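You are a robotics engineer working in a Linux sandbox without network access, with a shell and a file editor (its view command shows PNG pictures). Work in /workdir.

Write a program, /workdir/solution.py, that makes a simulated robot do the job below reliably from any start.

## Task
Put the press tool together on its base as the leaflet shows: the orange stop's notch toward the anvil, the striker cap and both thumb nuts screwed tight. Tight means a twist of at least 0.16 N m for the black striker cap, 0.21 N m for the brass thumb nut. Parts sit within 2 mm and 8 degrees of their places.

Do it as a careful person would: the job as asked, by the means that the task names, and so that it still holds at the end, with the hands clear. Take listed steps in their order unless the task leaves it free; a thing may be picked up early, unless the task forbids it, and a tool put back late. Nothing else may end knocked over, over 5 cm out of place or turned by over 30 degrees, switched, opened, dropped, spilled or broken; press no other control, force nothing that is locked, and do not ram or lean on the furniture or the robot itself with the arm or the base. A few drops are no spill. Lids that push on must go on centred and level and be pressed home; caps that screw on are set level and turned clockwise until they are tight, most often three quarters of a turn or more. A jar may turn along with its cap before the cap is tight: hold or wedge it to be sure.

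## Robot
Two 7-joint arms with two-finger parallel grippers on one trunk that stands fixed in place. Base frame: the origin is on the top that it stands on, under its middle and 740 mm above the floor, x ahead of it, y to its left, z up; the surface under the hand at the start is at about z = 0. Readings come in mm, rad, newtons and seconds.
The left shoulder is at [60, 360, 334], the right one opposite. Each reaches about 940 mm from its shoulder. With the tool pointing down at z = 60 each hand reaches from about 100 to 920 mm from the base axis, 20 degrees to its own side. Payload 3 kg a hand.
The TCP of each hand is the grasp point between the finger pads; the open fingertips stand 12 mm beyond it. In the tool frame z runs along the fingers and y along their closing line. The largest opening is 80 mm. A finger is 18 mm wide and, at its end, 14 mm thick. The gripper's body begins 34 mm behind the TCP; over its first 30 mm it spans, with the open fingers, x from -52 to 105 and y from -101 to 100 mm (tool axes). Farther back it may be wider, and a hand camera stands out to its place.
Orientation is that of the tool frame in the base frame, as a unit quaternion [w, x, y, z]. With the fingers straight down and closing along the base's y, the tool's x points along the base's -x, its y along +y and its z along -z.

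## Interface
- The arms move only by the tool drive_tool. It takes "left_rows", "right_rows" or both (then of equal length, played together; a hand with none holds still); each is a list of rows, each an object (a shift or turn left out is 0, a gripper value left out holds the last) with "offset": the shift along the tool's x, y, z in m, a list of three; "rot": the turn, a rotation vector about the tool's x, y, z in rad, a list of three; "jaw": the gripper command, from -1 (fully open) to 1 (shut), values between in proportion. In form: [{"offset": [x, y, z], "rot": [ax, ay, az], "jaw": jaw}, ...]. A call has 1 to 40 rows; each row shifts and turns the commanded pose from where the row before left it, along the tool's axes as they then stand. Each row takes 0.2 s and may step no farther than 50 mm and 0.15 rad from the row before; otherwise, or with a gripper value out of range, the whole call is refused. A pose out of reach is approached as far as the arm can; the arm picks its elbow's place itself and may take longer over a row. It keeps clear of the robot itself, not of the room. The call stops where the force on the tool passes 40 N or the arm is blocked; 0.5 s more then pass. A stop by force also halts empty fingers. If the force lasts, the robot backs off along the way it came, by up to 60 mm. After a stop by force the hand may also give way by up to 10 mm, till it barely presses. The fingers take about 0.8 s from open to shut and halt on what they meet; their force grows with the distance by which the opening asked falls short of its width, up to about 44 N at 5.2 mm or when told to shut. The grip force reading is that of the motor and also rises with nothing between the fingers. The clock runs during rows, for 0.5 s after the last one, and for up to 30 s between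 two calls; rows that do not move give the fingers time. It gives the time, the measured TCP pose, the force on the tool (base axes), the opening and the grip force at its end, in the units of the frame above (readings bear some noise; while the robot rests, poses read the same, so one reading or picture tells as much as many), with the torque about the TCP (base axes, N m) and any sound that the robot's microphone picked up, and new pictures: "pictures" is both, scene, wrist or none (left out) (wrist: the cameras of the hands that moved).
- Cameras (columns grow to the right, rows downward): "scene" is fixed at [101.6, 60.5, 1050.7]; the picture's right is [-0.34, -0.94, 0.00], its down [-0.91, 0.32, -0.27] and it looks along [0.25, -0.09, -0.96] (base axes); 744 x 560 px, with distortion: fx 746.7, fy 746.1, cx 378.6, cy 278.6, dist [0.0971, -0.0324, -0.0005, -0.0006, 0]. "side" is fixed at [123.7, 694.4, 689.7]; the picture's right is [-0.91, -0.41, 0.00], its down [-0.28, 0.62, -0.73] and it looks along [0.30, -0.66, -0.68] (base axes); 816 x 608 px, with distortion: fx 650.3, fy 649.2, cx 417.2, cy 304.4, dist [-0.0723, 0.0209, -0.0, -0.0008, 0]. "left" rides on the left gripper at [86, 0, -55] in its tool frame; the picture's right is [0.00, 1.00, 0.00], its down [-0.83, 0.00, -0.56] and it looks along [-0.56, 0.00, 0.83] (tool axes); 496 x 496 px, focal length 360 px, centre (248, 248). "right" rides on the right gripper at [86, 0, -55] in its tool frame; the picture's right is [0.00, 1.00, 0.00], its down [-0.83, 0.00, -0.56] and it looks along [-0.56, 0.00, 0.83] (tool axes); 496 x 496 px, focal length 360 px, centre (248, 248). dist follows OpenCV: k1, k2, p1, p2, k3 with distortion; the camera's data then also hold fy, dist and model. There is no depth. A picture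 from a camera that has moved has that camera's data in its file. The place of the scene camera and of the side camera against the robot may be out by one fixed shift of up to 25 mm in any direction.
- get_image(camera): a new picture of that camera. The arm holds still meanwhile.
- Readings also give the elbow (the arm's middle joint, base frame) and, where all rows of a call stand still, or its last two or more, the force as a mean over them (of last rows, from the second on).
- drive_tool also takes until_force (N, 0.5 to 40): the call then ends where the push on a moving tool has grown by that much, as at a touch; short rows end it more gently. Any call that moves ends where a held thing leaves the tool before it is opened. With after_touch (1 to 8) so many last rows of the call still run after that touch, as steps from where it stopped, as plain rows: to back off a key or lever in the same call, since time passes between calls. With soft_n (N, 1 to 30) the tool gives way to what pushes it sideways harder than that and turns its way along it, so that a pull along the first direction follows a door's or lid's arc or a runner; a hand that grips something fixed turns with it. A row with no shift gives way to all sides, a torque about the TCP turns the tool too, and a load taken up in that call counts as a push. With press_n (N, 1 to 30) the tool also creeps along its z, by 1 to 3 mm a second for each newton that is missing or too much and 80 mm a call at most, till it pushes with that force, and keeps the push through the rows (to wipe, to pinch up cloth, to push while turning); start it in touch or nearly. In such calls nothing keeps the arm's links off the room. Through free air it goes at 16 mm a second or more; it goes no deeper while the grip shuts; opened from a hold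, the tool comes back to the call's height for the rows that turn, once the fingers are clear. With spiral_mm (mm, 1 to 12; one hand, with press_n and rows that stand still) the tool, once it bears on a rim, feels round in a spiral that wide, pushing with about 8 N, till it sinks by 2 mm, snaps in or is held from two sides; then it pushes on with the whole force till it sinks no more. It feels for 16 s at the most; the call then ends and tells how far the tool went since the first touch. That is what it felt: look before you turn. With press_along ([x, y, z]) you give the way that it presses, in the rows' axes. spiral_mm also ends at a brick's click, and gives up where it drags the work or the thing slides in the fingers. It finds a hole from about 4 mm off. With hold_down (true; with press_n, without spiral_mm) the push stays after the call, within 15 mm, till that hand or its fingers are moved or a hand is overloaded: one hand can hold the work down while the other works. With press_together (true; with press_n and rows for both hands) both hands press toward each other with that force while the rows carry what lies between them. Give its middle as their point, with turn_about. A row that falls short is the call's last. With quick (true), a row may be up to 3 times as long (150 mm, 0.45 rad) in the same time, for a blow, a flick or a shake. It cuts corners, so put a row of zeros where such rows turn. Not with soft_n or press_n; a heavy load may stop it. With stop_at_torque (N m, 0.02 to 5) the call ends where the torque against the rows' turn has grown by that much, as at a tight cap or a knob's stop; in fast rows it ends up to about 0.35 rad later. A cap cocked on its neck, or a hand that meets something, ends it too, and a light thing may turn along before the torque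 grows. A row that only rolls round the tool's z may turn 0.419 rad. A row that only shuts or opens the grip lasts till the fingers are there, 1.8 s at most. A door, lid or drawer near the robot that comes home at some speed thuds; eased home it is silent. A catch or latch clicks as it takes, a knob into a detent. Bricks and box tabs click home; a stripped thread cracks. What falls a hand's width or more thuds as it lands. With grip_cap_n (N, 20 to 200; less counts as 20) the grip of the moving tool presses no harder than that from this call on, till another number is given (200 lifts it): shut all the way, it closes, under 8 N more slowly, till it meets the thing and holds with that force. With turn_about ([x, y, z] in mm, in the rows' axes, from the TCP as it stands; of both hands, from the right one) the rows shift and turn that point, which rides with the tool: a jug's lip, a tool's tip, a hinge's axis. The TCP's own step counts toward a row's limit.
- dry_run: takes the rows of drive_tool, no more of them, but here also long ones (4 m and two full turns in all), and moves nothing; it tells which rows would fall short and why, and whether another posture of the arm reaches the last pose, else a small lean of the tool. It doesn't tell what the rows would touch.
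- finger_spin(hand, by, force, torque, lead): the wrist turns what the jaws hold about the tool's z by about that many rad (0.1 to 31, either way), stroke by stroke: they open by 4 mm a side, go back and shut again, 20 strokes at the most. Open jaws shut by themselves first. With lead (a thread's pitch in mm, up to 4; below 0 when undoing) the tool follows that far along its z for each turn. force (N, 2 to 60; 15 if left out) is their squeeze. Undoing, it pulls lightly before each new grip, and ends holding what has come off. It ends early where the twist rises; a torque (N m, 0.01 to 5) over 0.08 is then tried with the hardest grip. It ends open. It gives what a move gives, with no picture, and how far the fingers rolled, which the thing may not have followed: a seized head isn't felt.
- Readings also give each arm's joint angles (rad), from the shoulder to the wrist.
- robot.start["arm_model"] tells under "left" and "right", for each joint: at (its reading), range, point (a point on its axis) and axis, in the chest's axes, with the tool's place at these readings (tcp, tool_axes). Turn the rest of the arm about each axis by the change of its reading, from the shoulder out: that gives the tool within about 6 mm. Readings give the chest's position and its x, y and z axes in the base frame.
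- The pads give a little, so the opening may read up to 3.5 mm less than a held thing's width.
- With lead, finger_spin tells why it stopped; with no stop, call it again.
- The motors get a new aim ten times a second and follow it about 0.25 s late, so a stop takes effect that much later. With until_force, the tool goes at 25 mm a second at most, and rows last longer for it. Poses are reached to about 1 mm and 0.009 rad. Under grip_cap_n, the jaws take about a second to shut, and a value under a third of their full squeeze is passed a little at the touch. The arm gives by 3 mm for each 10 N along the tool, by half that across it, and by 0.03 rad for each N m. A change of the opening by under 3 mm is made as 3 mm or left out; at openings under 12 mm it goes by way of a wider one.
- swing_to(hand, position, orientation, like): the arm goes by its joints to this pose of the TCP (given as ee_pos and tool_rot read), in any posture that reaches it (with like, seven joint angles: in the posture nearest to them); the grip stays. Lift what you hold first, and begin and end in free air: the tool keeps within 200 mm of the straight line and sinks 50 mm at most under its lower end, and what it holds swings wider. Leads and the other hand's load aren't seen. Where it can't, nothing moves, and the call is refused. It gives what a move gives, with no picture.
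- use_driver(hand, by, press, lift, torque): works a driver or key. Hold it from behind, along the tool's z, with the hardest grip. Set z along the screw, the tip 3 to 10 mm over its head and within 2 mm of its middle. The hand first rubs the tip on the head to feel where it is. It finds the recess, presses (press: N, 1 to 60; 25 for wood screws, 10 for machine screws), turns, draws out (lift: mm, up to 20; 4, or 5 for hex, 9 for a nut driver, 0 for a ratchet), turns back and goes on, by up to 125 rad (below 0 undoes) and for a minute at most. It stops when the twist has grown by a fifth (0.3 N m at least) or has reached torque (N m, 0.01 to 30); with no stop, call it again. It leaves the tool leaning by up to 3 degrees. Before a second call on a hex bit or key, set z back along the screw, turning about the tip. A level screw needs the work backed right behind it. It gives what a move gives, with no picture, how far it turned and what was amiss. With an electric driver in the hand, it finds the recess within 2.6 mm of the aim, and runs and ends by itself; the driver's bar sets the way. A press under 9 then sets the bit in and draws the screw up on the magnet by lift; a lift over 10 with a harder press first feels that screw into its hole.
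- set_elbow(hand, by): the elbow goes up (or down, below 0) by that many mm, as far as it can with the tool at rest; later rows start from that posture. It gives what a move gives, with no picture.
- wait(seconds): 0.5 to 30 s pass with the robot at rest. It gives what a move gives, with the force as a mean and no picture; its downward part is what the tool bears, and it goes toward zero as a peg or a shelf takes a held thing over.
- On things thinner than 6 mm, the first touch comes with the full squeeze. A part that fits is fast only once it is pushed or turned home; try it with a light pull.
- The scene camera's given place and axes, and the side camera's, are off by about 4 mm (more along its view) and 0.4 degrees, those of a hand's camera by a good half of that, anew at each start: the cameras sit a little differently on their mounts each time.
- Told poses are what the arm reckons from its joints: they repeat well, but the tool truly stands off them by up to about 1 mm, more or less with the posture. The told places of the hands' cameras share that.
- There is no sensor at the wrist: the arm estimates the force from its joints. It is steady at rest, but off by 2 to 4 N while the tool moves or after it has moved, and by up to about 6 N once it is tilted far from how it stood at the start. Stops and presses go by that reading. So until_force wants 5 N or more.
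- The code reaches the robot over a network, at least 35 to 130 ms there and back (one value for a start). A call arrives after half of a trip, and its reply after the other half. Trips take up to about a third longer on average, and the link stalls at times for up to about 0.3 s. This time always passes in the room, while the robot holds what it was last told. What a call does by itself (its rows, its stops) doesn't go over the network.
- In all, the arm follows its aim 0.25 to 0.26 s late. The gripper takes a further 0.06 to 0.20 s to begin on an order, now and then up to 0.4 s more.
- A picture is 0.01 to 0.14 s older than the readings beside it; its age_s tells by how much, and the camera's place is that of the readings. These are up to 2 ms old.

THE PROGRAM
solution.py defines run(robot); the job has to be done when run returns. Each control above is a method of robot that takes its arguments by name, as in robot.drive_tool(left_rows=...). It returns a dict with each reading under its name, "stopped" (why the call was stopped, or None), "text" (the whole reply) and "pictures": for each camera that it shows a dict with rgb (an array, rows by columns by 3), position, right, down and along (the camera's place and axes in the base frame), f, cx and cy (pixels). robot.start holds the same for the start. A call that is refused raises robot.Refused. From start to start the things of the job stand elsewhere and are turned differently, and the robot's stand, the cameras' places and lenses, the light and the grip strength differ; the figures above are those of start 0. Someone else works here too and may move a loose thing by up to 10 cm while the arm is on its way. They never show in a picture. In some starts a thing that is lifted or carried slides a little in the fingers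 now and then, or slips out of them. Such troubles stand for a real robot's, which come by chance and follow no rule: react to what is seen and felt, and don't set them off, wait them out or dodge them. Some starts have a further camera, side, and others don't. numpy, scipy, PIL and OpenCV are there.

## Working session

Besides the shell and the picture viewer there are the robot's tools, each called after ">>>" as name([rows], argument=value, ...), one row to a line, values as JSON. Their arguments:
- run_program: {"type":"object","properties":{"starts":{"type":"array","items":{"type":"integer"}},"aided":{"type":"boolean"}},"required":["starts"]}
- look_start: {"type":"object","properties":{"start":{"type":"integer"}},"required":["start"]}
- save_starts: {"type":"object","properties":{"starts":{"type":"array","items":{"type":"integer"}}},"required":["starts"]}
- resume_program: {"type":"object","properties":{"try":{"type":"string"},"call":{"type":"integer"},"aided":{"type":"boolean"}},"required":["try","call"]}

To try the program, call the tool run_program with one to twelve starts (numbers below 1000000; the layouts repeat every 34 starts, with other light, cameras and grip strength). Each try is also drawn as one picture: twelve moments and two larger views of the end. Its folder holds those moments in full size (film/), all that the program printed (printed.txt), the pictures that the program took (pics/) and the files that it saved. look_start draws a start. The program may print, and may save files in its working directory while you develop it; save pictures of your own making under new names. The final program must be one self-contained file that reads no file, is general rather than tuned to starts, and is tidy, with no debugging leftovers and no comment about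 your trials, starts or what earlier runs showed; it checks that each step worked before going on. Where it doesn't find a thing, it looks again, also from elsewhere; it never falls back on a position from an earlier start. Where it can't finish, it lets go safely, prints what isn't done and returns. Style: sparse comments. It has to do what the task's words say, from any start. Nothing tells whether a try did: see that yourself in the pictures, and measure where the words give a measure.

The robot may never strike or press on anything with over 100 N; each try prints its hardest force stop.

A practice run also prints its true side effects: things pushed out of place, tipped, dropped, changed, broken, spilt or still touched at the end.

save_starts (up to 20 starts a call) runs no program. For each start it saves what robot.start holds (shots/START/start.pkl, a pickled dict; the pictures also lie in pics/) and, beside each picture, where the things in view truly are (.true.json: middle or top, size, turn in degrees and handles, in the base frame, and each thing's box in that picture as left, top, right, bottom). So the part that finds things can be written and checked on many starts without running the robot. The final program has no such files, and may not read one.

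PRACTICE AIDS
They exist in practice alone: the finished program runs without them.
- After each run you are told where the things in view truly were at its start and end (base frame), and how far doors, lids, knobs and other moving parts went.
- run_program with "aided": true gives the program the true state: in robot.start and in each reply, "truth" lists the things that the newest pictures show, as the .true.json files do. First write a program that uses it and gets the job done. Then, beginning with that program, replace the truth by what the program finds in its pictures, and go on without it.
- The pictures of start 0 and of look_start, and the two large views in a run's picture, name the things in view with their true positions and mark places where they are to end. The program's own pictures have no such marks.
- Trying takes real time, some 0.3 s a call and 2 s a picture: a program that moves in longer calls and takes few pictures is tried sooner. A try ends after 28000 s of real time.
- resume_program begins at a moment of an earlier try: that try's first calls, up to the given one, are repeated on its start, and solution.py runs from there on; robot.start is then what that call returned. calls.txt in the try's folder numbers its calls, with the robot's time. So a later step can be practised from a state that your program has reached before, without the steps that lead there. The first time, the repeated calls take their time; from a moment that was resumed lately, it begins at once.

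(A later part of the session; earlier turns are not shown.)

```bash
cd /workdir && cat src/60_carry.py src/45_rig.py
```

```text
# ---------------------------------------------------------------- grips and seats

def over_table(tool, balls):
    return (tool(balls[:, :3])[:, 2] - balls[:, 3]).min()


class Grip:
    """A way to hold a part that rests in a given lie, the fingertips reaching down to `floor`.

    `tool` is the tool's pose in the part's frame.
    """

    def __init__(self, width, floor, lean=0.0, yaw=0.0, along=0.0, cost=0.0, askew=0.0, lie=0, rest=Pose()):
        height = floor + 12 * np.cos(lean) + 9 * abs(np.sin(lean))
        back = 4.0 * (lean > 0.8 and not lie)
        tool = Pose(rot=rot_x(askew)) @ flat_pose(along, 0, height, yaw) @ Pose((back, 0, 0), TOOL_DOWN @ rot_y(lean))
        self.tool, self.fits = rest.inverse() @ tool, over_table(tool, HAND_BODY) > 2.5
        self.width, self.askew, self.lie = width, askew, lie
        self.cost = cost + (1.0 + 1.5 * abs(lean) if lean else 0) + 6 * abs(askew)


ALL_LEANS = (0.0, 0.35, -0.3, 0.6, -0.45, 0.85, -0.56, 0.95, -0.7, 1.1)


def leaning(width, floor, **how):
    """A grip at each lean that keeps the hand off the table."""
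    return [grip for grip in (Grip(width, floor, lean, **how) for lean in ALL_LEANS) if grip.fits]


def righting(kind, lie, width, floor, along):
    """Grips for a fallen part: steep ones by which the hand can tip it up, then others that only move it."""
    grips = [Grip(width, floor, lean, yaw, along, 0.0 if steep else 6.0, lie=lie, rest=resting(kind, LIES[kind][lie]))
             for lean, yaw in itertools.product(ALL_LEANS, (0, np.pi)) for steep in [lean < -0.4 if yaw else lean > 0.8]
             if steep or abs(lean) < 0.4]
    return [grip for grip in grips if grip.fits]


GRIPS = {
    "anvil": leaning(30, 12),
    "dowel": leaning(8, 18),
    "stop": [grip for yaw in (np.pi / 2, -np.pi / 2) for grip in leaning(72, 2, yaw=yaw)]
    + [grip for yaw in (0, np.pi) for along in (24, -24) for grip in leaning(22, 2, yaw=yaw, along=along, cost=1.0)],
    "collar": leaning(26, 14),
    "stripper": [grip for along in (-2, 25, -25, 46, -46, 66, -66) for grip in leaning(36, 1, along=along, cost=abs(along) / 20)],
    "spring": leaning(26, 20),
    "plate": [grip for along in (0, 25, -25, 46, -46) for grip in leaning(46, 2, along=along, cost=abs(along) / 15)]
    + [grip for k in range(6) for grip in leaning(27.6, 15, yaw=k * np.pi / 6, cost=4.0)[:6]],
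    "punch": leaning(20, 57),
    "cap": leaning(38, 5),
    "nut": leaning(32, 6),
}
# A plate that lies aslant leaves no room under its low side for a finger square to it.
ASKEW_GRIPS = [Grip(48, 1, lean, 0, along, abs(along) / 15, askew) for lean in ALL_LEANS[:3]
               for along in (0, 20, -20, 35, -35) for askew in (0.15, -0.15, 0.3, -0.3)]
RIGHTING_GRIPS = {row[:2]: righting(*row) for row in (
    ("anvil", 1, 30, 5.5, 12), ("anvil", 2, 30, 5.5, 5), ("dowel", 1, 8, 0.3, 11.5), ("stop", 1, 72, 5.5, 11),
    ("stop", 2, 72, 5.5, 11), ("collar", 1, 25, 5.2, 9), ("spring", 1, 25, 5.2, 11), ("punch", 1, 20, 3, 31),
    ("punch", 2, 12, 42, 9), ("cap", 1, 37, 8, 3), ("cap", 2, 38, 12, 3), ("nut", 1, 31, 5.5, 9), ("nut", 2, 32, 2, 5))}


def grips_for(part):
    return RIGHTING_GRIPS[part.kind, part.lie] if part.lie else GRIPS[part.kind]


def equivalents(kind, pose):
    """The poses in which a part looks the same as in this one and a grip meets it the same way up."""
    if abs(pose.rot[2, 2]) < 0.7:
        end_for_end = Pose(SHAPES[kind].height * UP, rot_y(np.pi) if kind == "stop" else rot_x(np.pi))
        return [pose, pose @ end_for_end] if kind in ("dowel", "collar", "spring", "stop") else [pose]
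    count = 24 if SHAPES[kind].round else 1 if kind == "stop" else 2
    return [pose @ flat_pose(0, 0, 0, 2 * np.pi * k / count) for k in range(count)]


class Load(Thing):
    """A part in the fingers; its pose is in the tool's frame."""

    def __init__(self, kind, pose, grip):
        super().__init__(kind, pose)
        self.grip, self.width = grip, grip.width

    def as_planned(self):
        """The load as its grip would have it, unless it lies well off that."""
        planned = self.grip.tool.inverse()
        return Load(self.kind, planned, self.grip) if np.all(np.less(planned.apart(self.pose), (2.5, 0.05))) else self


class Seat:
    """Where a part belongs, in the base's frame.

    Its foot first meets the work at height `entry`; the fingers may let go `drops` above the seat.
    """

    def __init__(self, kind, x, y, z, entry, drops=(0,), torque=None):
        self.kind, self.pose, self.depth = kind, flat_pose(x, y, z), entry - z
        self.drops, self.torque = drops, torque
        self.part, self.tight = None, False

    @property
    def done(self):
        return bool(self.part) and (self.tight or not self.torque)

    @property
    def rest(self):
        """How far over the seat the part stays when it is let go."""
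        return self.drops[0] if self.torque else 0.0


def leaflet_seats():
    sides = (-1, 1)
    return [
        Seat("anvil", 0, 0, 14, BASE_TOP, (0, 2)),
        *(Seat("dowel", s * DOWEL_X, DOWEL_Y, 14, BASE_TOP) for s in sides),
        Seat("stop", 0, DOWEL_Y - 2, BASE_TOP, 48, (0, 2)),
        *(Seat("collar", s * POST_X, 0, BASE_TOP, POST_TOP, (41, 47)) for s in sides),
        Seat("stripper", 0, 0, 50, POST_TOP, (0, 10, 22, 34)),
        *(Seat("spring", s * POST_X, 0, 58, POST_TOP, (2, 8, 16)) for s in sides),
        Seat("plate", 0, 0, 90, POST_TOP),
        Seat("punch", 0, 0, 51.5, 110, (0, 4, 8, 12)),
        Seat("cap", 0, 0, 105, 119, (4,), 0.16),
        *(Seat("nut", s * POST_X, 0, 104, POST_TOP, (8.8,), 0.21) for s in sides),
    ]


HOVER = 18.0


def ways_in(tool, rise=5.0):
    """Extra costs and poses by which to come down to a tool pose, straight down for at least `rise`."""
    yield 0.0, [tool.moved(max(rise, 25) * UP - 35 * tool.rot[:, 2]), tool.moved(max(rise, 25) * UP), tool]
    yield 1.0, [tool.moved(max(rise, 28) * UP), tool]
    if rise <= 5:
        yield 2.0, [tool.moved(5 * UP - 45 * tool.rot[:, 2]), tool.moved(5 * UP), tool]


def plan_pick(rig, hand, part, grip, limit=np.inf):
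    rise = 25.0 if part.kind == "dowel" and not part.lie else 5.0
    if rig.room.of("base")[0].distance(np.r_[part.pose.pos[:2], BASE_TOP / 2]) < -10:
        rise = POST_TOP + 10 - part.pose.pos[2]
    options = [Leg(extra + cost, poses, min(grip.width + spare, OPEN), pose)
               for spare, extra in ((22, 0.0), (9, 1.0)) for pose in equivalents(part.kind, part.pose)
               for cost, poses in ways_in(pose @ grip.tool, rise)]
    return best_leg(rig.planner(hand, skip=[part]), hand, options, limit)


def plan_place(rig, hand, load, base, seat, skip=()):
    """The leg that brings a load down to its seat; a plate first stops aside, where it doesn't hide the base."""
    planner, gap, options = rig.planner(hand, skip), min(load.grip.width + 8, OPEN), []
    for drop, pose in itertools.product(seat.drops, equivalents(seat.kind, base.pose @ seat.pose)):
        tool, cost = pose @ load.pose.inverse(), 0.1 * (drop - seat.drops[0])
        poses = [tool.moved((seat.depth + HOVER) * UP), tool.moved(drop * UP)]
        sides = (1, -1) if seat.kind in ("stripper", "plate") else ()
        for aside in (poses[0].moved(105 * s * pose.rot[:, 1]) for s in sides):
            if planner.hand_gap(aside.pos[None], aside.rot[None], hand_balls(gap, load)) > 8:
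                options.append(Leg(cost, [aside] + poses, gap, pose))
        options.append(Leg(cost + 2.0 * bool(sides), poses, gap, pose))
    return best_leg(planner, hand, options)


def plan_rest(rig, hand, load, spot, skip=()):
    """The leg that sets a load down on a spot of the table, upright or else no worse than it lay.

    A stubby part that has to be stood up may be let go a little tipped, as it rocks upright by itself.
    """
    grip, gap = load.grip, min(load.grip.width + 14, OPEN)
    held = Pose(load.pose.pos, load.pose.rot @ rot_x(grip.askew / 2))
    for lie, tip in itertools.product(LIES[load.kind][:grip.lie + 1], (0, 0.1, -0.1, 0.2, -0.2, 0.3, -0.3)):
        if tip and lie[2, 2] == 1 and (not grip.lie or load.kind in ("dowel", "punch")):
            continue
        tool = resting(load.kind, lie @ from_rotvec(tip * held.rot[1])).moved(25 * abs(grip.askew) * UP) @ held.inverse()
        if over_table(tool, HAND_BODY) > 2.4 and over_table(tool, finger_balls(gap)) > 0:
            options = [Leg(cost, poses, gap, place @ resting(load.kind, lie))
                       for place in (flat_pose(*spot, 0, k * np.pi / 6) for k in range(12))
                       for cost, poses in ways_in(place @ tool)]
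            return best_leg(rig.planner(hand, skip), hand, options)


def free_spots(room, radius, near, skip=()):
    """Spots of bare table with room for a part and the fingers, roomy ones near a place first."""
    spots = np.array([(x, y, 5.0) for x in range(200, 500, 25) for y in np.arange(room.right_wall + 130, 480, 25)])
    things = [t for t in room.things if t not in skip] + [arm_mount((60, y), 80.0) for y in (360, -360)]
    space = np.min([t.distance(spots) for t in things], axis=0) - radius
    merit = np.where(space > 22, np.minimum(space, 90) - 0.15 * np.linalg.norm(spots - near, axis=1), -np.inf)
    while merit.max() > -np.inf:
        spot = spots[merit.argmax()]
        merit[np.linalg.norm(spots - spot, axis=1) < 70] = -np.inf
        yield spot[:2]


def plan_turn(rig, part):
    """The leg that brings a hand down round a screwed part and turns it by one stroke, and that stroke."""
    upright, *leant = GRIPS[part.kind][:3]
    best, limit = None, np.inf
    for extra, grips, sweep in ((0, [upright], 2.4), (1.5, [upright], 1.2), (4, leant, 1.2), (6, [upright] + leant, 0.6)):
        options = [Leg(extra + cost, [tool.moved(height * UP), tool, pose @ flat_pose(0, 0, 0, -sweep) @ grip.tool], grip.width + 8)
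                   for grip in grips for pose in equivalents(part.kind, part.pose) for tool in [pose @ grip.tool]
                   for cost, height in ((0.0, 45), (1.0, 22))]
        for hand in rig.hands if extra + 1 < limit else ():
            leg = best_leg(rig.planner(hand, [part]), hand, options, limit)
            if leg:
                best, limit = (leg, sweep), leg.cost
    if not best:
        raise Trouble(f"no hand can turn the {part.kind}")
    return best


class Leg:
    """Poses that a hand runs through with a given opening, and the pose of the part at the last of them.

    Once it is planned, `hand` is the hand and `q` its posture at the first pose.
    """

    def __init__(self, cost, poses, gap, part=None):
        self.cost, self.poses, self.gap, self.part = cost, poses, gap, part
        self.hand = self.q = None


def best_leg(planner, hand, options, limit=np.inf):
    """The cheapest of the legs that the arm can run, or None."""
    best = None
    least = {end: planner.least_cost(end, hand.q) for end in {option.poses[-1] for option in options}}
    for option in sorted(options, key=lambda leg: leg.cost + least[leg.poses[-1]]):
        if option.cost + least[option.poses[-1]] + 0.2 >= limit:
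            break
        found = planner.reach(option.poses, hand_balls(option.gap), hand.q, limit - option.cost)
        if found:
            best = copy.copy(option)
            best.cost, best.hand, best.q = found[0] + option.cost, hand, found[1]
            limit = best.cost
    return best


class Rig:
    """The robot, its latest readings and what it knows of the room."""

    def __init__(self, robot):
        self.robot, self.reading = robot, dict(robot.start)
        self.hands = [Hand(self, name) for name in ("left", "right")]
        self.room = Room()
        self.rng = np.random.default_rng(0)

    def call(self, control, **arguments):
        """Runs a control; returns why it was stopped or refused, or None."""
        try:
            reply = getattr(self.robot, control)(**arguments)
        except self.robot.Refused as refusal:
            return f"refused: {refusal}"
        self.reading.update(reply)
        return reply["stopped"]

    def other(self, hand):
        return self.hands[hand is self.hands[0]]

    def planner(self, hand, skip=(), as_it_stands=False):
        other = self.other(hand)
        return Planner(hand.arm, self.room, other.arm, other.q if as_it_stands else None, skip)

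    def make_way(self, hand, postures):
        """Parks the other arm, if need be, clear of the postures that this one is to take."""
        other = self.other(hand)
        wanted = np.concatenate([body_balls(hand.arm, q) for q in [hand.q] + list(postures)])

        def room_left(q):
            balls = body_balls(other.arm, q)[FIRST_UPPER + 3:]
            apart = np.linalg.norm(balls[:, None, :3] - wanted[:, :3], axis=-1) - balls[:, 3:] - wanted[:, 3]
            return min(apart.min(), 130)

        best = room_left(other.q) + 30
        if best < 130 or other.pose.pos[2] < 300:
            clear = self.planner(other).gap(np.array(PARKED), other.balls()) > 20
            for q in sorted(itertools.compress(PARKED, clear), key=lambda q: -room_left(q)):
                if (room_left(q) > best or other.pose.pos[2] < 300) and self.swing(other, q):
                    break

    def hop(self, hand, goal, halvings=3):
        """Swings straight to a posture, by halves where the robot refuses the whole; False if it doesn't get there."""
        half = (hand.q + goal) / 2
        stopped = hand.swing(goal)
        if stopped and not stopped.startswith("refused"):
            raise Trouble(f"the {hand.name} arm was stopped on its way: {stopped}")
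        return not stopped or halvings > 0 and all(self.hop(hand, q, halvings - 1) for q in (half, goal))

    def swing(self, hand, goal):
        """Takes an arm to a posture by a clear way; False if there is none."""
        for _ in range(4):
            if np.abs(hand.q - goal).max() < 0.03:
                return True
            route = self.planner(hand, as_it_stands=True).route(hand.q, goal, hand.balls(), self.rng)
            if route is None:
                break
            if hand.load:
                route = [q for a, b in zip([hand.q] + route, route) for q in hand.arm.hops(a, b)]
            for q in route:
                if not self.hop(hand, q) or q is not route[-1] and np.abs(hand.arm.balls(hand.q) - hand.arm.balls(q)).max() > 40:
                    break
            else:
                return True
        return False

    def go(self, hand, goal, later=()):
        self.make_way(hand, [goal, *later])
        if not self.swing(hand, goal):
            hand.arm.shunned = np.r_[hand.arm.shunned, [goal]]
            raise Trouble(f"the {hand.name} arm finds no clear way")

    def look_at(self, target, distance, bearing=None, hands=None):
        """A list with a picture of a spot, looking along the bearing if an arm can; empty if no arm gets there."""
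        options = []
        for lean, yaw in itertools.product((-0.3, 0.0), np.arange(12) * np.pi / 6):
            rot = rot_z(yaw) @ TOOL_DOWN @ rot_y(lean)
            tool = Pose(target - rot @ CAMERA_MOUNT(distance * UP), rot)
            options.append(Leg(0 if bearing is None else 1.5 * abs(wrap(yaw - bearing)), [tool], OPEN))
        legs = [best_leg(self.planner(hand), hand, options) for hand in hands or self.hands if not hand.load]
        for leg in sorted(filter(None, legs), key=lambda leg: leg.cost):
            self.make_way(leg.hand, [leg.q])
            if self.swing(leg.hand, leg.q):
                return [leg.hand.picture()]
        return []
```

```bash
cd /workdir && cat src/25_plan.py src/40_hand.py
```

```text
# ---------------------------------------------------------------- clearance and planning

def box_balls(x, y, z, radius, spacing):
    """Balls that line the faces of a box given by its three spans."""
    axes = [np.linspace(lo + radius, hi - radius, max(int(np.ceil((hi - lo - 2 * radius) / spacing)), 1) + 1)
            for lo, hi in map(sorted, (x, y, z))]
    grid = np.stack(np.meshgrid(*axes), -1).reshape(-1, 3)
    grid = grid[((grid == grid.min(0)) | (grid == grid.max(0))).any(1)]
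    return np.c_[grid, np.full(len(grid), radius)]


HAND_BODY = np.concatenate([
    box_balls((-21, 21), (-103, 103), (-52, -34), 7, 9),
    box_balls((-22, 22), (-103, 103), (-118, -44), 21, 14),
    box_balls((-32, 32), (-45, 45), (-125, -70), 24, 16),
    box_balls((-52, -28), (-16, 16), (-83, -44), 2, 8),
    box_balls((75, 111), (-16, 16), (-86, -49), 4, 8),
    [(x, 0, -95 + (x - 28) * 0.39, 8) for x in range(28, 85, 6)]])
HAND_CORE = np.array([(0, y, z, 24) for y in (-80, -40, 0, 40, 80) for z in (-55, -92)]
                     + [(93, 0, -67, 22), (55, 0, -84, 10), (-40, 0, -62, 22), (0, 0, -10, 24)], float)
HAND_MIDDLE, HAND_RADIUS = vec(0, 0, -50), 135.0
FAR = 40.0


@functools.lru_cache(maxsize=64)
def finger_balls(gap):
    return np.concatenate([box_balls((-half, half), (s * (gap / 2 + inner), s * (gap / 2 + outer)), z, 2, 6) for s in (1, -1)
                           for half, inner, outer, z in ((9, 0, 15, (-5, 12)), (10, 6, 21, (-14, -4)), (10.5, 10, 27, (-34, -13)))])


def hand_balls(gap, load=None):
    """The hand in the tool's frame, with a held thing whose pose is given in that frame."""
    held = [np.c_[load.pose(load.shape.corners), np.zeros(len(load.shape.corners))]] if load else []
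    return np.concatenate([HAND_BODY, finger_balls(gap)] + held)


def fixture(solids, pose, doubt):
    return Thing("fixture", pose, doubt, Shape(solids))


def arm_mount(shoulder, doubt):
    return fixture([drum(74, 0, 135), drum(62, 0, 270), Solid(75, 92, 25, 0, 15, x=-78), Solid(70, 70, 25, 0, 95, x=-75)],
                   flat_pose(*shoulder[:2]), doubt)


MAST = [fixture([drum(50, 0, 80), Solid(82, 27, 4, 96, 118, x=-8)], Pose(), 10.0),
        fixture([Solid(17, 17, 3, 0, 720)], Pose((0, 0, 116), rot_y(-0.2)), 14.0),
        fixture([Solid(60, 110, 10, 810, 920, x=-130)], Pose(), 14.0)]


class Room:
    """What is known of the table: its bounds and the things on it."""

    def __init__(self):
        self.right_wall, self.back_wall = -490.0, 690.0
        self.things = []

    def of(self, kind):
        return [t for t in self.things if t.kind == kind]

    def wall_gap(self, points):
        return np.minimum(points[..., 1] - self.right_wall, self.back_wall - points[..., 0])


def body_balls(arm, q):
    return np.r_[np.c_[arm.balls(q), LINK_BALLS[:, 4]], np.c_[arm.tool(q)(HAND_CORE[:, :3]), HAND_CORE[:, 3]]]


PARKED = [vec(turn, back, 0, bend, 0, wrist, 0) for back, bend, wrist in ((-0.35, 1.75, 1.5), (-0.45, 1.0, 1.9))
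          for turn in (0, -0.7, 0.7, -1.4, 1.4)]


class Obstacles:
    """The solids of some things, each with an upright box round it for a quick first test."""

    def __init__(self, things):
        pairs = [(thing, solid) for thing in things for solid in thing.shape.solids]
        self.solids = [(thing.pose.inverse(), solid, thing.doubt) for thing, solid in pairs]
        self.centres = np.array([thing.pose(solid.centre) for thing, solid in pairs])
        self.halves = np.array([np.abs(thing.pose.rot) @ solid.half + thing.doubt + FAR for thing, solid in pairs])

    def gap(self, points, radii):
        """The least distance of each batch of balls, or FAR."""
        flat, sizes = points.reshape(-1, 3), np.tile(radii, len(points))
        low, high = (np.ascontiguousarray(flat.T) + s * sizes for s in (-1, 1))
        first, last, gaps = self.centres - self.halves, self.centres + self.halves, np.full(len(flat), FAR)
        for k in np.flatnonzero(((first < high.max(1)) & (last > low.min(1))).all(1)):
            near = np.flatnonzero(((first[k, :, None] < high) & (last[k, :, None] > low)).all(0))
            if len(near):
                inverse, solid, doubt = self.solids[k]
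                gaps[near] = np.minimum(gaps[near], solid.distance(inverse(flat[near])) - doubt - sizes[near])
        return gaps.reshape(len(points), -1).min(1)


class Planner:
    """Finds postures and ways for one arm. With no posture given, the other arm is taken to make way."""

    def __init__(self, arm, room, other_arm, other_q=None, skip=()):
        self.arm, self.room = arm, room
        self.mount = Obstacles([arm_mount(arm.shoulder, 25.0)])
        self.obstacles = Obstacles(MAST + [arm_mount(other_arm.shoulder, 29.0)] + [t for t in room.things if t not in skip])
        self.other = body_balls(other_arm, PARKED[0])[:FIRST_UPPER + 3] if other_q is None else body_balls(other_arm, other_q)
        self.other[:FIRST_UPPER, 3] += 17

    def other_gap(self, points):
        squares = (points ** 2).sum(-1)[..., None] - 2 * points @ self.other[:, :3].T + (self.other[:, :3] ** 2).sum(1)
        return (np.sqrt(np.maximum(squares, 0)) - self.other[:, 3]).min(-1) - 24

    def hand_gap(self, places, rots, balls):
        """Clearance of the hand at a batch of tool poses; the table counts only when it is touched."""
        points, radii = places[:, None] + balls[:, :3] @ rots.transpose(0, 2, 1), balls[:, 3]
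        over_table = (points[..., 2] - radii).min(1)
        gap = np.minimum(self.obstacles.gap(points, radii), self.mount.gap(points, radii))
        gap = np.minimum(gap, (self.room.wall_gap(points) - radii).min(1))
        near = self.other_gap(places + rots @ HAND_MIDDLE) < HAND_RADIUS + gap
        gap[near] = np.minimum(gap[near], (self.other_gap(points[near]) - radii).min(1))
        return np.where(over_table < -0.01, over_table, gap)

    def arm_gap(self, q):
        """Clearance of the links at a batch of postures, from the room and from the robot."""
        centres, radii = self.arm.balls(q), LINK_BALLS[:, 4]
        moving, sizes = centres[:, FIRST_UPPER:], radii[FIRST_UPPER:]
        gap = (np.min([self.room.wall_gap(moving), moving[..., 2] - 30, self.other_gap(moving)], axis=0) - sizes).min(1)
        gap = np.min([gap, self.obstacles.gap(moving, sizes), self.mount.gap(centres[:, FIRST_FORE:], radii[FIRST_FORE:])], axis=0)
        places, rots = self.arm.frames(q)
        ends = np.concatenate([centres[:, FIRST_WRIST:], places[:, 6:] + HAND_CORE[:, :3] @ rots[:, 6].transpose(0, 2, 1)], 1)
        near = slice(0, FIRST_UPPER + 3)
        apart = np.linalg.norm(ends[:, :, None] - centres[:, None, near], axis=-1)
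        own = apart - np.r_[radii[FIRST_WRIST:], HAND_CORE[:, 3]][:, None] - radii[near]
        return np.minimum(gap, (own - np.where(np.arange(near.stop) < FIRST_UPPER, 27, 10)).min((1, 2)))

    def gap(self, q, balls):
        places, rots = self.arm.frames(q)
        return np.minimum(self.arm_gap(q), self.hand_gap(places[:, 6], rots[:, 6], balls))

    def strain(self, q, gap=FAR):
        """How awkward postures are."""
        twisted = 0.35 * np.abs(q[:, 2]) + 0.45 * np.abs(q[:, 4]) + 0.15 * np.abs(q[:, 0])
        stretched = 2 * np.maximum(1.0 - q[:, 3], 0)
        cramped = 8 * np.maximum(0.25 - self.arm.slack(q), 0) + 3 * np.maximum(-0.6 - q[:, 1], 0) + 0.04 * (FAR - gap)
        return twisted + stretched + cramped + 4 * (np.abs(q[:, None] - self.arm.shunned).max(-1) < 0.5).sum(1)

    def fit_postures(self, pose):
        q = self.arm.postures(pose, 0.03)
        return q[(self.arm.slack(q) > 0.05) & (q[:, 3] > 0.62)]

    def least_cost(self, pose, now):
        """About the least that it can cost to reach a pose."""
        q = self.fit_postures(pose)
        return (self.strain(q) + 0.08 * np.abs(q - now).sum(1)).min(initial=np.inf)

    def reach(self, poses, balls, now, limit):
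        """The cost and the first posture of the best way to run through poses, or None if it is over the limit."""
        steps = [poses[0]]
        for a, b in zip(poses, poses[1:]):
            length, angle = a.apart(b)
            count = int(max(length / 35, angle / 0.3)) + 1
            steps += [a.toward(b, (i + 1) / count) for i in range(count)]
        hand = self.hand_gap(np.array([p.pos for p in steps]), np.array([p.rot for p in steps]), balls).min()
        if hand < 0:
            return None
        tightness = 3 / (1.5 + hand)
        q = self.fit_postures(steps[-1])
        q = q[self.strain(q) + tightness < limit]
        cost = np.zeros(len(q))
        for pose in steps[::-1]:
            if not len(q):
                return None
            q, good = self.arm.follow(q, pose)
            gap = self.arm_gap(q)
            cost = np.maximum(cost, self.strain(q, gap))
            order = np.argsort(cost)
            order = order[(good & (gap > 0) & (self.arm.slack(q) > 0.05) & (cost + tightness < limit))[order]]
            keep = np.r_[order[:6], order[6::max(len(order) // 14, 1)]]
            q, cost = q[keep], cost[keep]
        cost = cost + 0.08 * np.abs(q - now).sum(1) + tightness
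        return (cost.min(), q[cost.argmin()]) if (cost < limit).any() else None

    def swing_is_clear(self, a, b, balls, margins):
        """Whether the straight way between two postures is clear and keeps the tool near its chord."""
        share = np.linspace(0, 1, int(np.abs(b - a).max() / 0.05) + 3)
        q = a + share[:, None] * (b - a)
        places = self.arm.frames(q)[0][:, 6]
        chord = places[0] + share[:, None] * (places[-1] - places[0])
        if np.linalg.norm(places - chord, axis=1).max() > 170 or places[:, 2].min() < places[[0, -1], 2].min() - 35:
            return False
        travel = np.abs(b - a).max() * share
        wanted = np.minimum(np.minimum(margins[0] - 2 + 12 * travel, margins[1] - 2 + 12 * travel[::-1]), 14)
        return all((self.gap(q[k::3], balls) > wanted[k::3]).all() for k in (1, 2, 0))

    def waypoints(self, start, goal, spread, rng):
        """Postures over both ends and strewn about the way between them, half of them tilted like the ends."""
        share = np.r_[0, 1, np.clip(rng.uniform(-0.1, 1.1, 60), 0, 1)][:, None]
        q = start + share * (goal - start)
        q[2:] += rng.normal(0, spread, (60, 7)) * (0.7, 0.5, 0.7, 0.5, 1.0, 0.6, 0.7)
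        places, rots = (values[:, 6] for values in self.arm.frames(q))
        up = apply(rots, unit(rots[0, 2] + share * (rots[1, 2] - rots[0, 2])))
        places[2:, 2] = np.maximum(places[:2, 2].min(), 110) + spread * 200 * rng.random(60)
        places[:2, 2] += spread * 130
        tidy = self.arm.follow(q, Pose(places, from_rotvec(np.cross(up, UP)) @ rots))[0]
        q = np.r_[tidy[:2], rng.permutation(np.r_[tidy[2:32], q[32:]])]
        q = np.clip(q, self.arm.low + 0.07, self.arm.high - 0.07)
        return q[self.arm.frames(q)[0][:, 6, 2] > 70]

    def route(self, start, goal, balls, rng):
        """Postures to swing through from start to goal, or None."""
        nodes, blocked = np.array([start, goal]), set()
        for spread in (0, 0.4, 0.25, 0.9, 1.6):
            if spread:
                extra = self.waypoints(start, goal, spread, rng)
                nodes = np.r_[nodes, extra[self.gap(extra, balls) > 10][:26]]
            margins = self.gap(nodes, balls)
            places, rots = (values[:, 6] for values in self.arm.frames(nodes))
            toll = 0.4 + np.maximum(places[:, 2] - max(places[:2, 2].max(), 150), 0) / 200
            toll += 2 * np.linalg.norm(rots[:, None, 2] - rots[:2, 2], axis=-1).min(1)
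            length = np.linalg.norm(nodes[:, None] - nodes, axis=-1)
            queue, done, budget = [(length[0, 1], 0.0, (0,))], set(), len(blocked) + 200
            while queue and len(blocked) < budget:
                _, spent, path = heapq.heappop(queue)
                last, hop = path[-1], list(path[-2:])
                if last in done or path[-2:] in blocked:
                    continue
                if last and not self.swing_is_clear(*nodes[hop], balls, margins[hop]):
                    blocked.add(path[-2:])
                    continue
                if last == 1:
                    return list(nodes[list(path[1:])])
                done.add(last)
                for n in set(range(len(nodes))) - done:
                    cost = spent + length[last, n] + toll[n] * (n != 1)
                    heapq.heappush(queue, (cost + 1.5 * length[n, 1], cost, path + (n,)))
        return None


# ---------------------------------------------------------------- hands

CAMERA_MOUNT = Pose((86, 0, -55), rot_y(-np.arcsin(0.5623)) @ rot_z(np.pi / 2))
OPEN = 80.0
OPEN_PADS = Shape([], [stroke(*[(x, s * y, z) for x, y, z in line], step=0.7) for s in (1, -1) for line in (
    ((8.7, 43.5, 9.5), (8.7, 49, 9.5)), ((8.7, 49.4, 9), (8.7, 49.5, -3)), ((6, 49.3, -4.8), (-7.5, 49.3, -4.8)),
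    ((-10.15, 49, -4.8), (-10.15, 41, -4.8)), ((-8.7, 40.15, -4), (-8.7, 40.15, 1)))])


def finger_shape(gap):
    return Shape([Solid(half, (outer - inner) / 2, 0, z0, z1, y=s * (gap + inner + outer) / 2) for s in (1, -1)
                  for half, inner, outer, z0, z1 in ((9, 0, 15.5, -5, 12), (10, 9, 22, -14, -4), (10.5, 12, 27, -34, -13))])


class Links:
    """An arm as a chain of balls that hide things in pictures."""

    def __init__(self, balls):
        self.balls = balls

    def hides(self, points, eye):
        centres, length = self.balls[:, :3] - eye, np.linalg.norm(points - eye, axis=1, keepdims=True)
        along = (points - eye) / length @ centres.T
        return ((along > 0) & (along < length) & ((centres ** 2).sum(1) - along ** 2 < self.balls[:, 3] ** 2)).any(1)


class Hand:
    """One arm with its gripper and camera."""

    def __init__(self, rig, name):
        self.rig, self.name = rig, name
        self.arm = Arm(rig.reading["arm_model"][name], rig.reading["chest position"])
        self.aim = self.pose
        self.mount, self.mount_share = CAMERA_MOUNT, 0.5
        self.table = None
        self.load = None

    def read(self, key):
        return np.array(self.rig.reading[f"{self.name}_{key}"], float)

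    @property
    def pose(self):
        return Pose(self.read("ee_pos"), Rotation.from_quat(np.roll(self.read("tool_rot"), -1)).as_matrix())

    @property
    def q(self):
        return self.read("joint angles") * self.arm.signs

    @property
    def gap(self):
        return float(self.read("finger_gap"))

    def holds(self, width):
        return abs(self.gap + 1.5 - width) < 4.5 and self.read("grip_force") > 5

    def balls(self):
        return hand_balls(self.gap, self.load)

    def rows(self, start, poses, step):
        rows = []
        for goal in poses:
            length, angle = start.apart(goal)
            count = int(max(length / step, angle / 0.13)) + 1
            for i in range(count):
                a, b = start.toward(goal, i / count), start.toward(goal, (i + 1) / count)
                change = a.inverse() @ b
                rows.append({"offset": (change.pos / 1000).tolist(), "rot": to_rotvec(change.rot).tolist()})
            start = goal
        return rows

    def drive(self, rows, goal=None, **options):
        """Plays rows; returns why they stopped early, or None."""
        for first in range(0, len(rows), 40):
            stopped = self.rig.call("drive_tool", **{f"{self.name}_rows": rows[first:first + 40]}, **options)
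            if stopped:
                break
        if not stopped and goal and np.any(np.greater(goal.apart(self.pose), (7, 0.08))):
            stopped = "fell short"
        self.aim = self.pose if stopped or goal is None else goal
        return stopped

    def move(self, *poses, step=30.0, gap=None, **options):
        """Goes through poses on straight lines."""
        rows = self.rows(self.aim, poses, step)
        if gap is not None:
            rows[0]["jaw"] = 1 - gap / 40
        return self.drive(rows, poses[-1], **options)

    def must_move(self, *poses, **options):
        stopped = self.move(*poses, **options)
        if stopped:
            raise Trouble(f"the {self.name} hand did not get through: {stopped}")

    def shift(self, by, **options):
        return self.move(self.aim.moved(by), **options)

    def turn(self, angle, feed, **options):
        """Turns the tool clockwise about the plumb line through its TCP while lowering it."""
        down = -self.aim.rot[2]
        axis, most = (UP, 0.41) if down[2] > 0.998 else (down, 0.14)
        count = int(abs(angle) / most) + 1
        rows = [{"rot": (axis * angle / count).tolist(), "offset": (down * feed / count / 1000).tolist()}] * count
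        return self.drive(rows, Pose(self.aim.pos - feed * UP, self.aim.rot @ from_rotvec(axis * angle)), **options)

    def turn_back(self, pose):
        if self.turn(-to_rotvec(pose.rot @ self.aim.rot.T)[2], (self.aim.pos - pose.pos)[2]):
            raise Trouble(f"the {self.name} hand could not turn back")

    def settle(self, pose, point=(0, 0, 0)):
        """Corrects the aim until a point of the tool stands where the pose puts it."""
        for tolerance in (0.5, 0.7):
            now = self.pose
            miss, turn = pose(point) - now(point), to_rotvec(pose.rot @ now.rot.T)
            if np.linalg.norm(miss * (1, 1, 0.5)) < tolerance and np.linalg.norm(turn) < 0.012:
                break
            rot = from_rotvec(0.8 * turn) @ self.aim.rot
            self.must_move(Pose(self.aim(point) + 0.7 * miss - rot @ point, rot))

    def set_jaws(self, gap):
        self.drive([{"jaw": 1 - min(gap, OPEN) / 40}], self.aim)

    def swing(self, q):
        pose = self.arm.tool(q)
        stopped = self.rig.call("swing_to", hand=self.name, position=pose.pos.tolist(), like=(q * self.arm.signs).tolist(),
                                orientation=np.roll(Rotation.from_matrix(pose.rot).as_quat(), 1).tolist())
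        self.aim = self.pose if stopped else pose
        return stopped

    def calibrate(self, data):
        """Finds where the camera sits from the dark outlines of the open pads."""
        grey = np.mean(data["rgb"], axis=2)
        around = np.concatenate([(8.7, y, 2) + grid(9, 1.0, np.eye(3)[1:]) for y in (45, -45)])
        levels = sample(cv2.blur(grey, (3, 3)), Picture(data, CAMERA_MOUNT).project(around))
        for dark in np.maximum(np.percentile(levels, (25, 40)), 5):
            outlines = Picture(dict(data, rgb=np.dstack([50 * np.clip(grey / dark, 1.2, 2.2)] * 3)), CAMERA_MOUNT)
            guess = slide(OPEN_PADS, Pose(), [outlines], grid(9.5, 0.7, np.eye(3)))
            fit = Fit(OPEN_PADS, guess, [outlines], freedoms(5 * np.eye(3)), (4, 3, 2.5))
            if fit.share > self.mount_share:
                self.mount, self.mount_share = CAMERA_MOUNT.moved(-fit.pose.pos), fit.share

    def picture(self, data=None):
        """A picture whose camera place follows from the tool's; `tool` holds the tool's pose."""
        data = data or self.rig.robot.get_image(camera=self.name)["pictures"][self.name]
        if self.gap > OPEN - 0.4 and self.mount_share < 0.93:
            self.calibrate(data)
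        tool = Pose(self.read("ee_pos"), told_place(data).rot @ CAMERA_MOUNT.rot.T)
        picture = Picture(data, tool @ self.mount, self.table)
        if picture.sees_table:
            self.table = picture.table
        picture.tool = tool
        robot = [Thing("fingers", tool, shape=finger_shape(self.gap))] + MAST
        for hand in self.rig.hands:
            links = body_balls(hand.arm, hand.q)
            robot += [Links(links[:FIRST_WRIST] if hand is self else links), arm_mount(hand.arm.shoulder, 0)]
        return picture.without(*robot)
```

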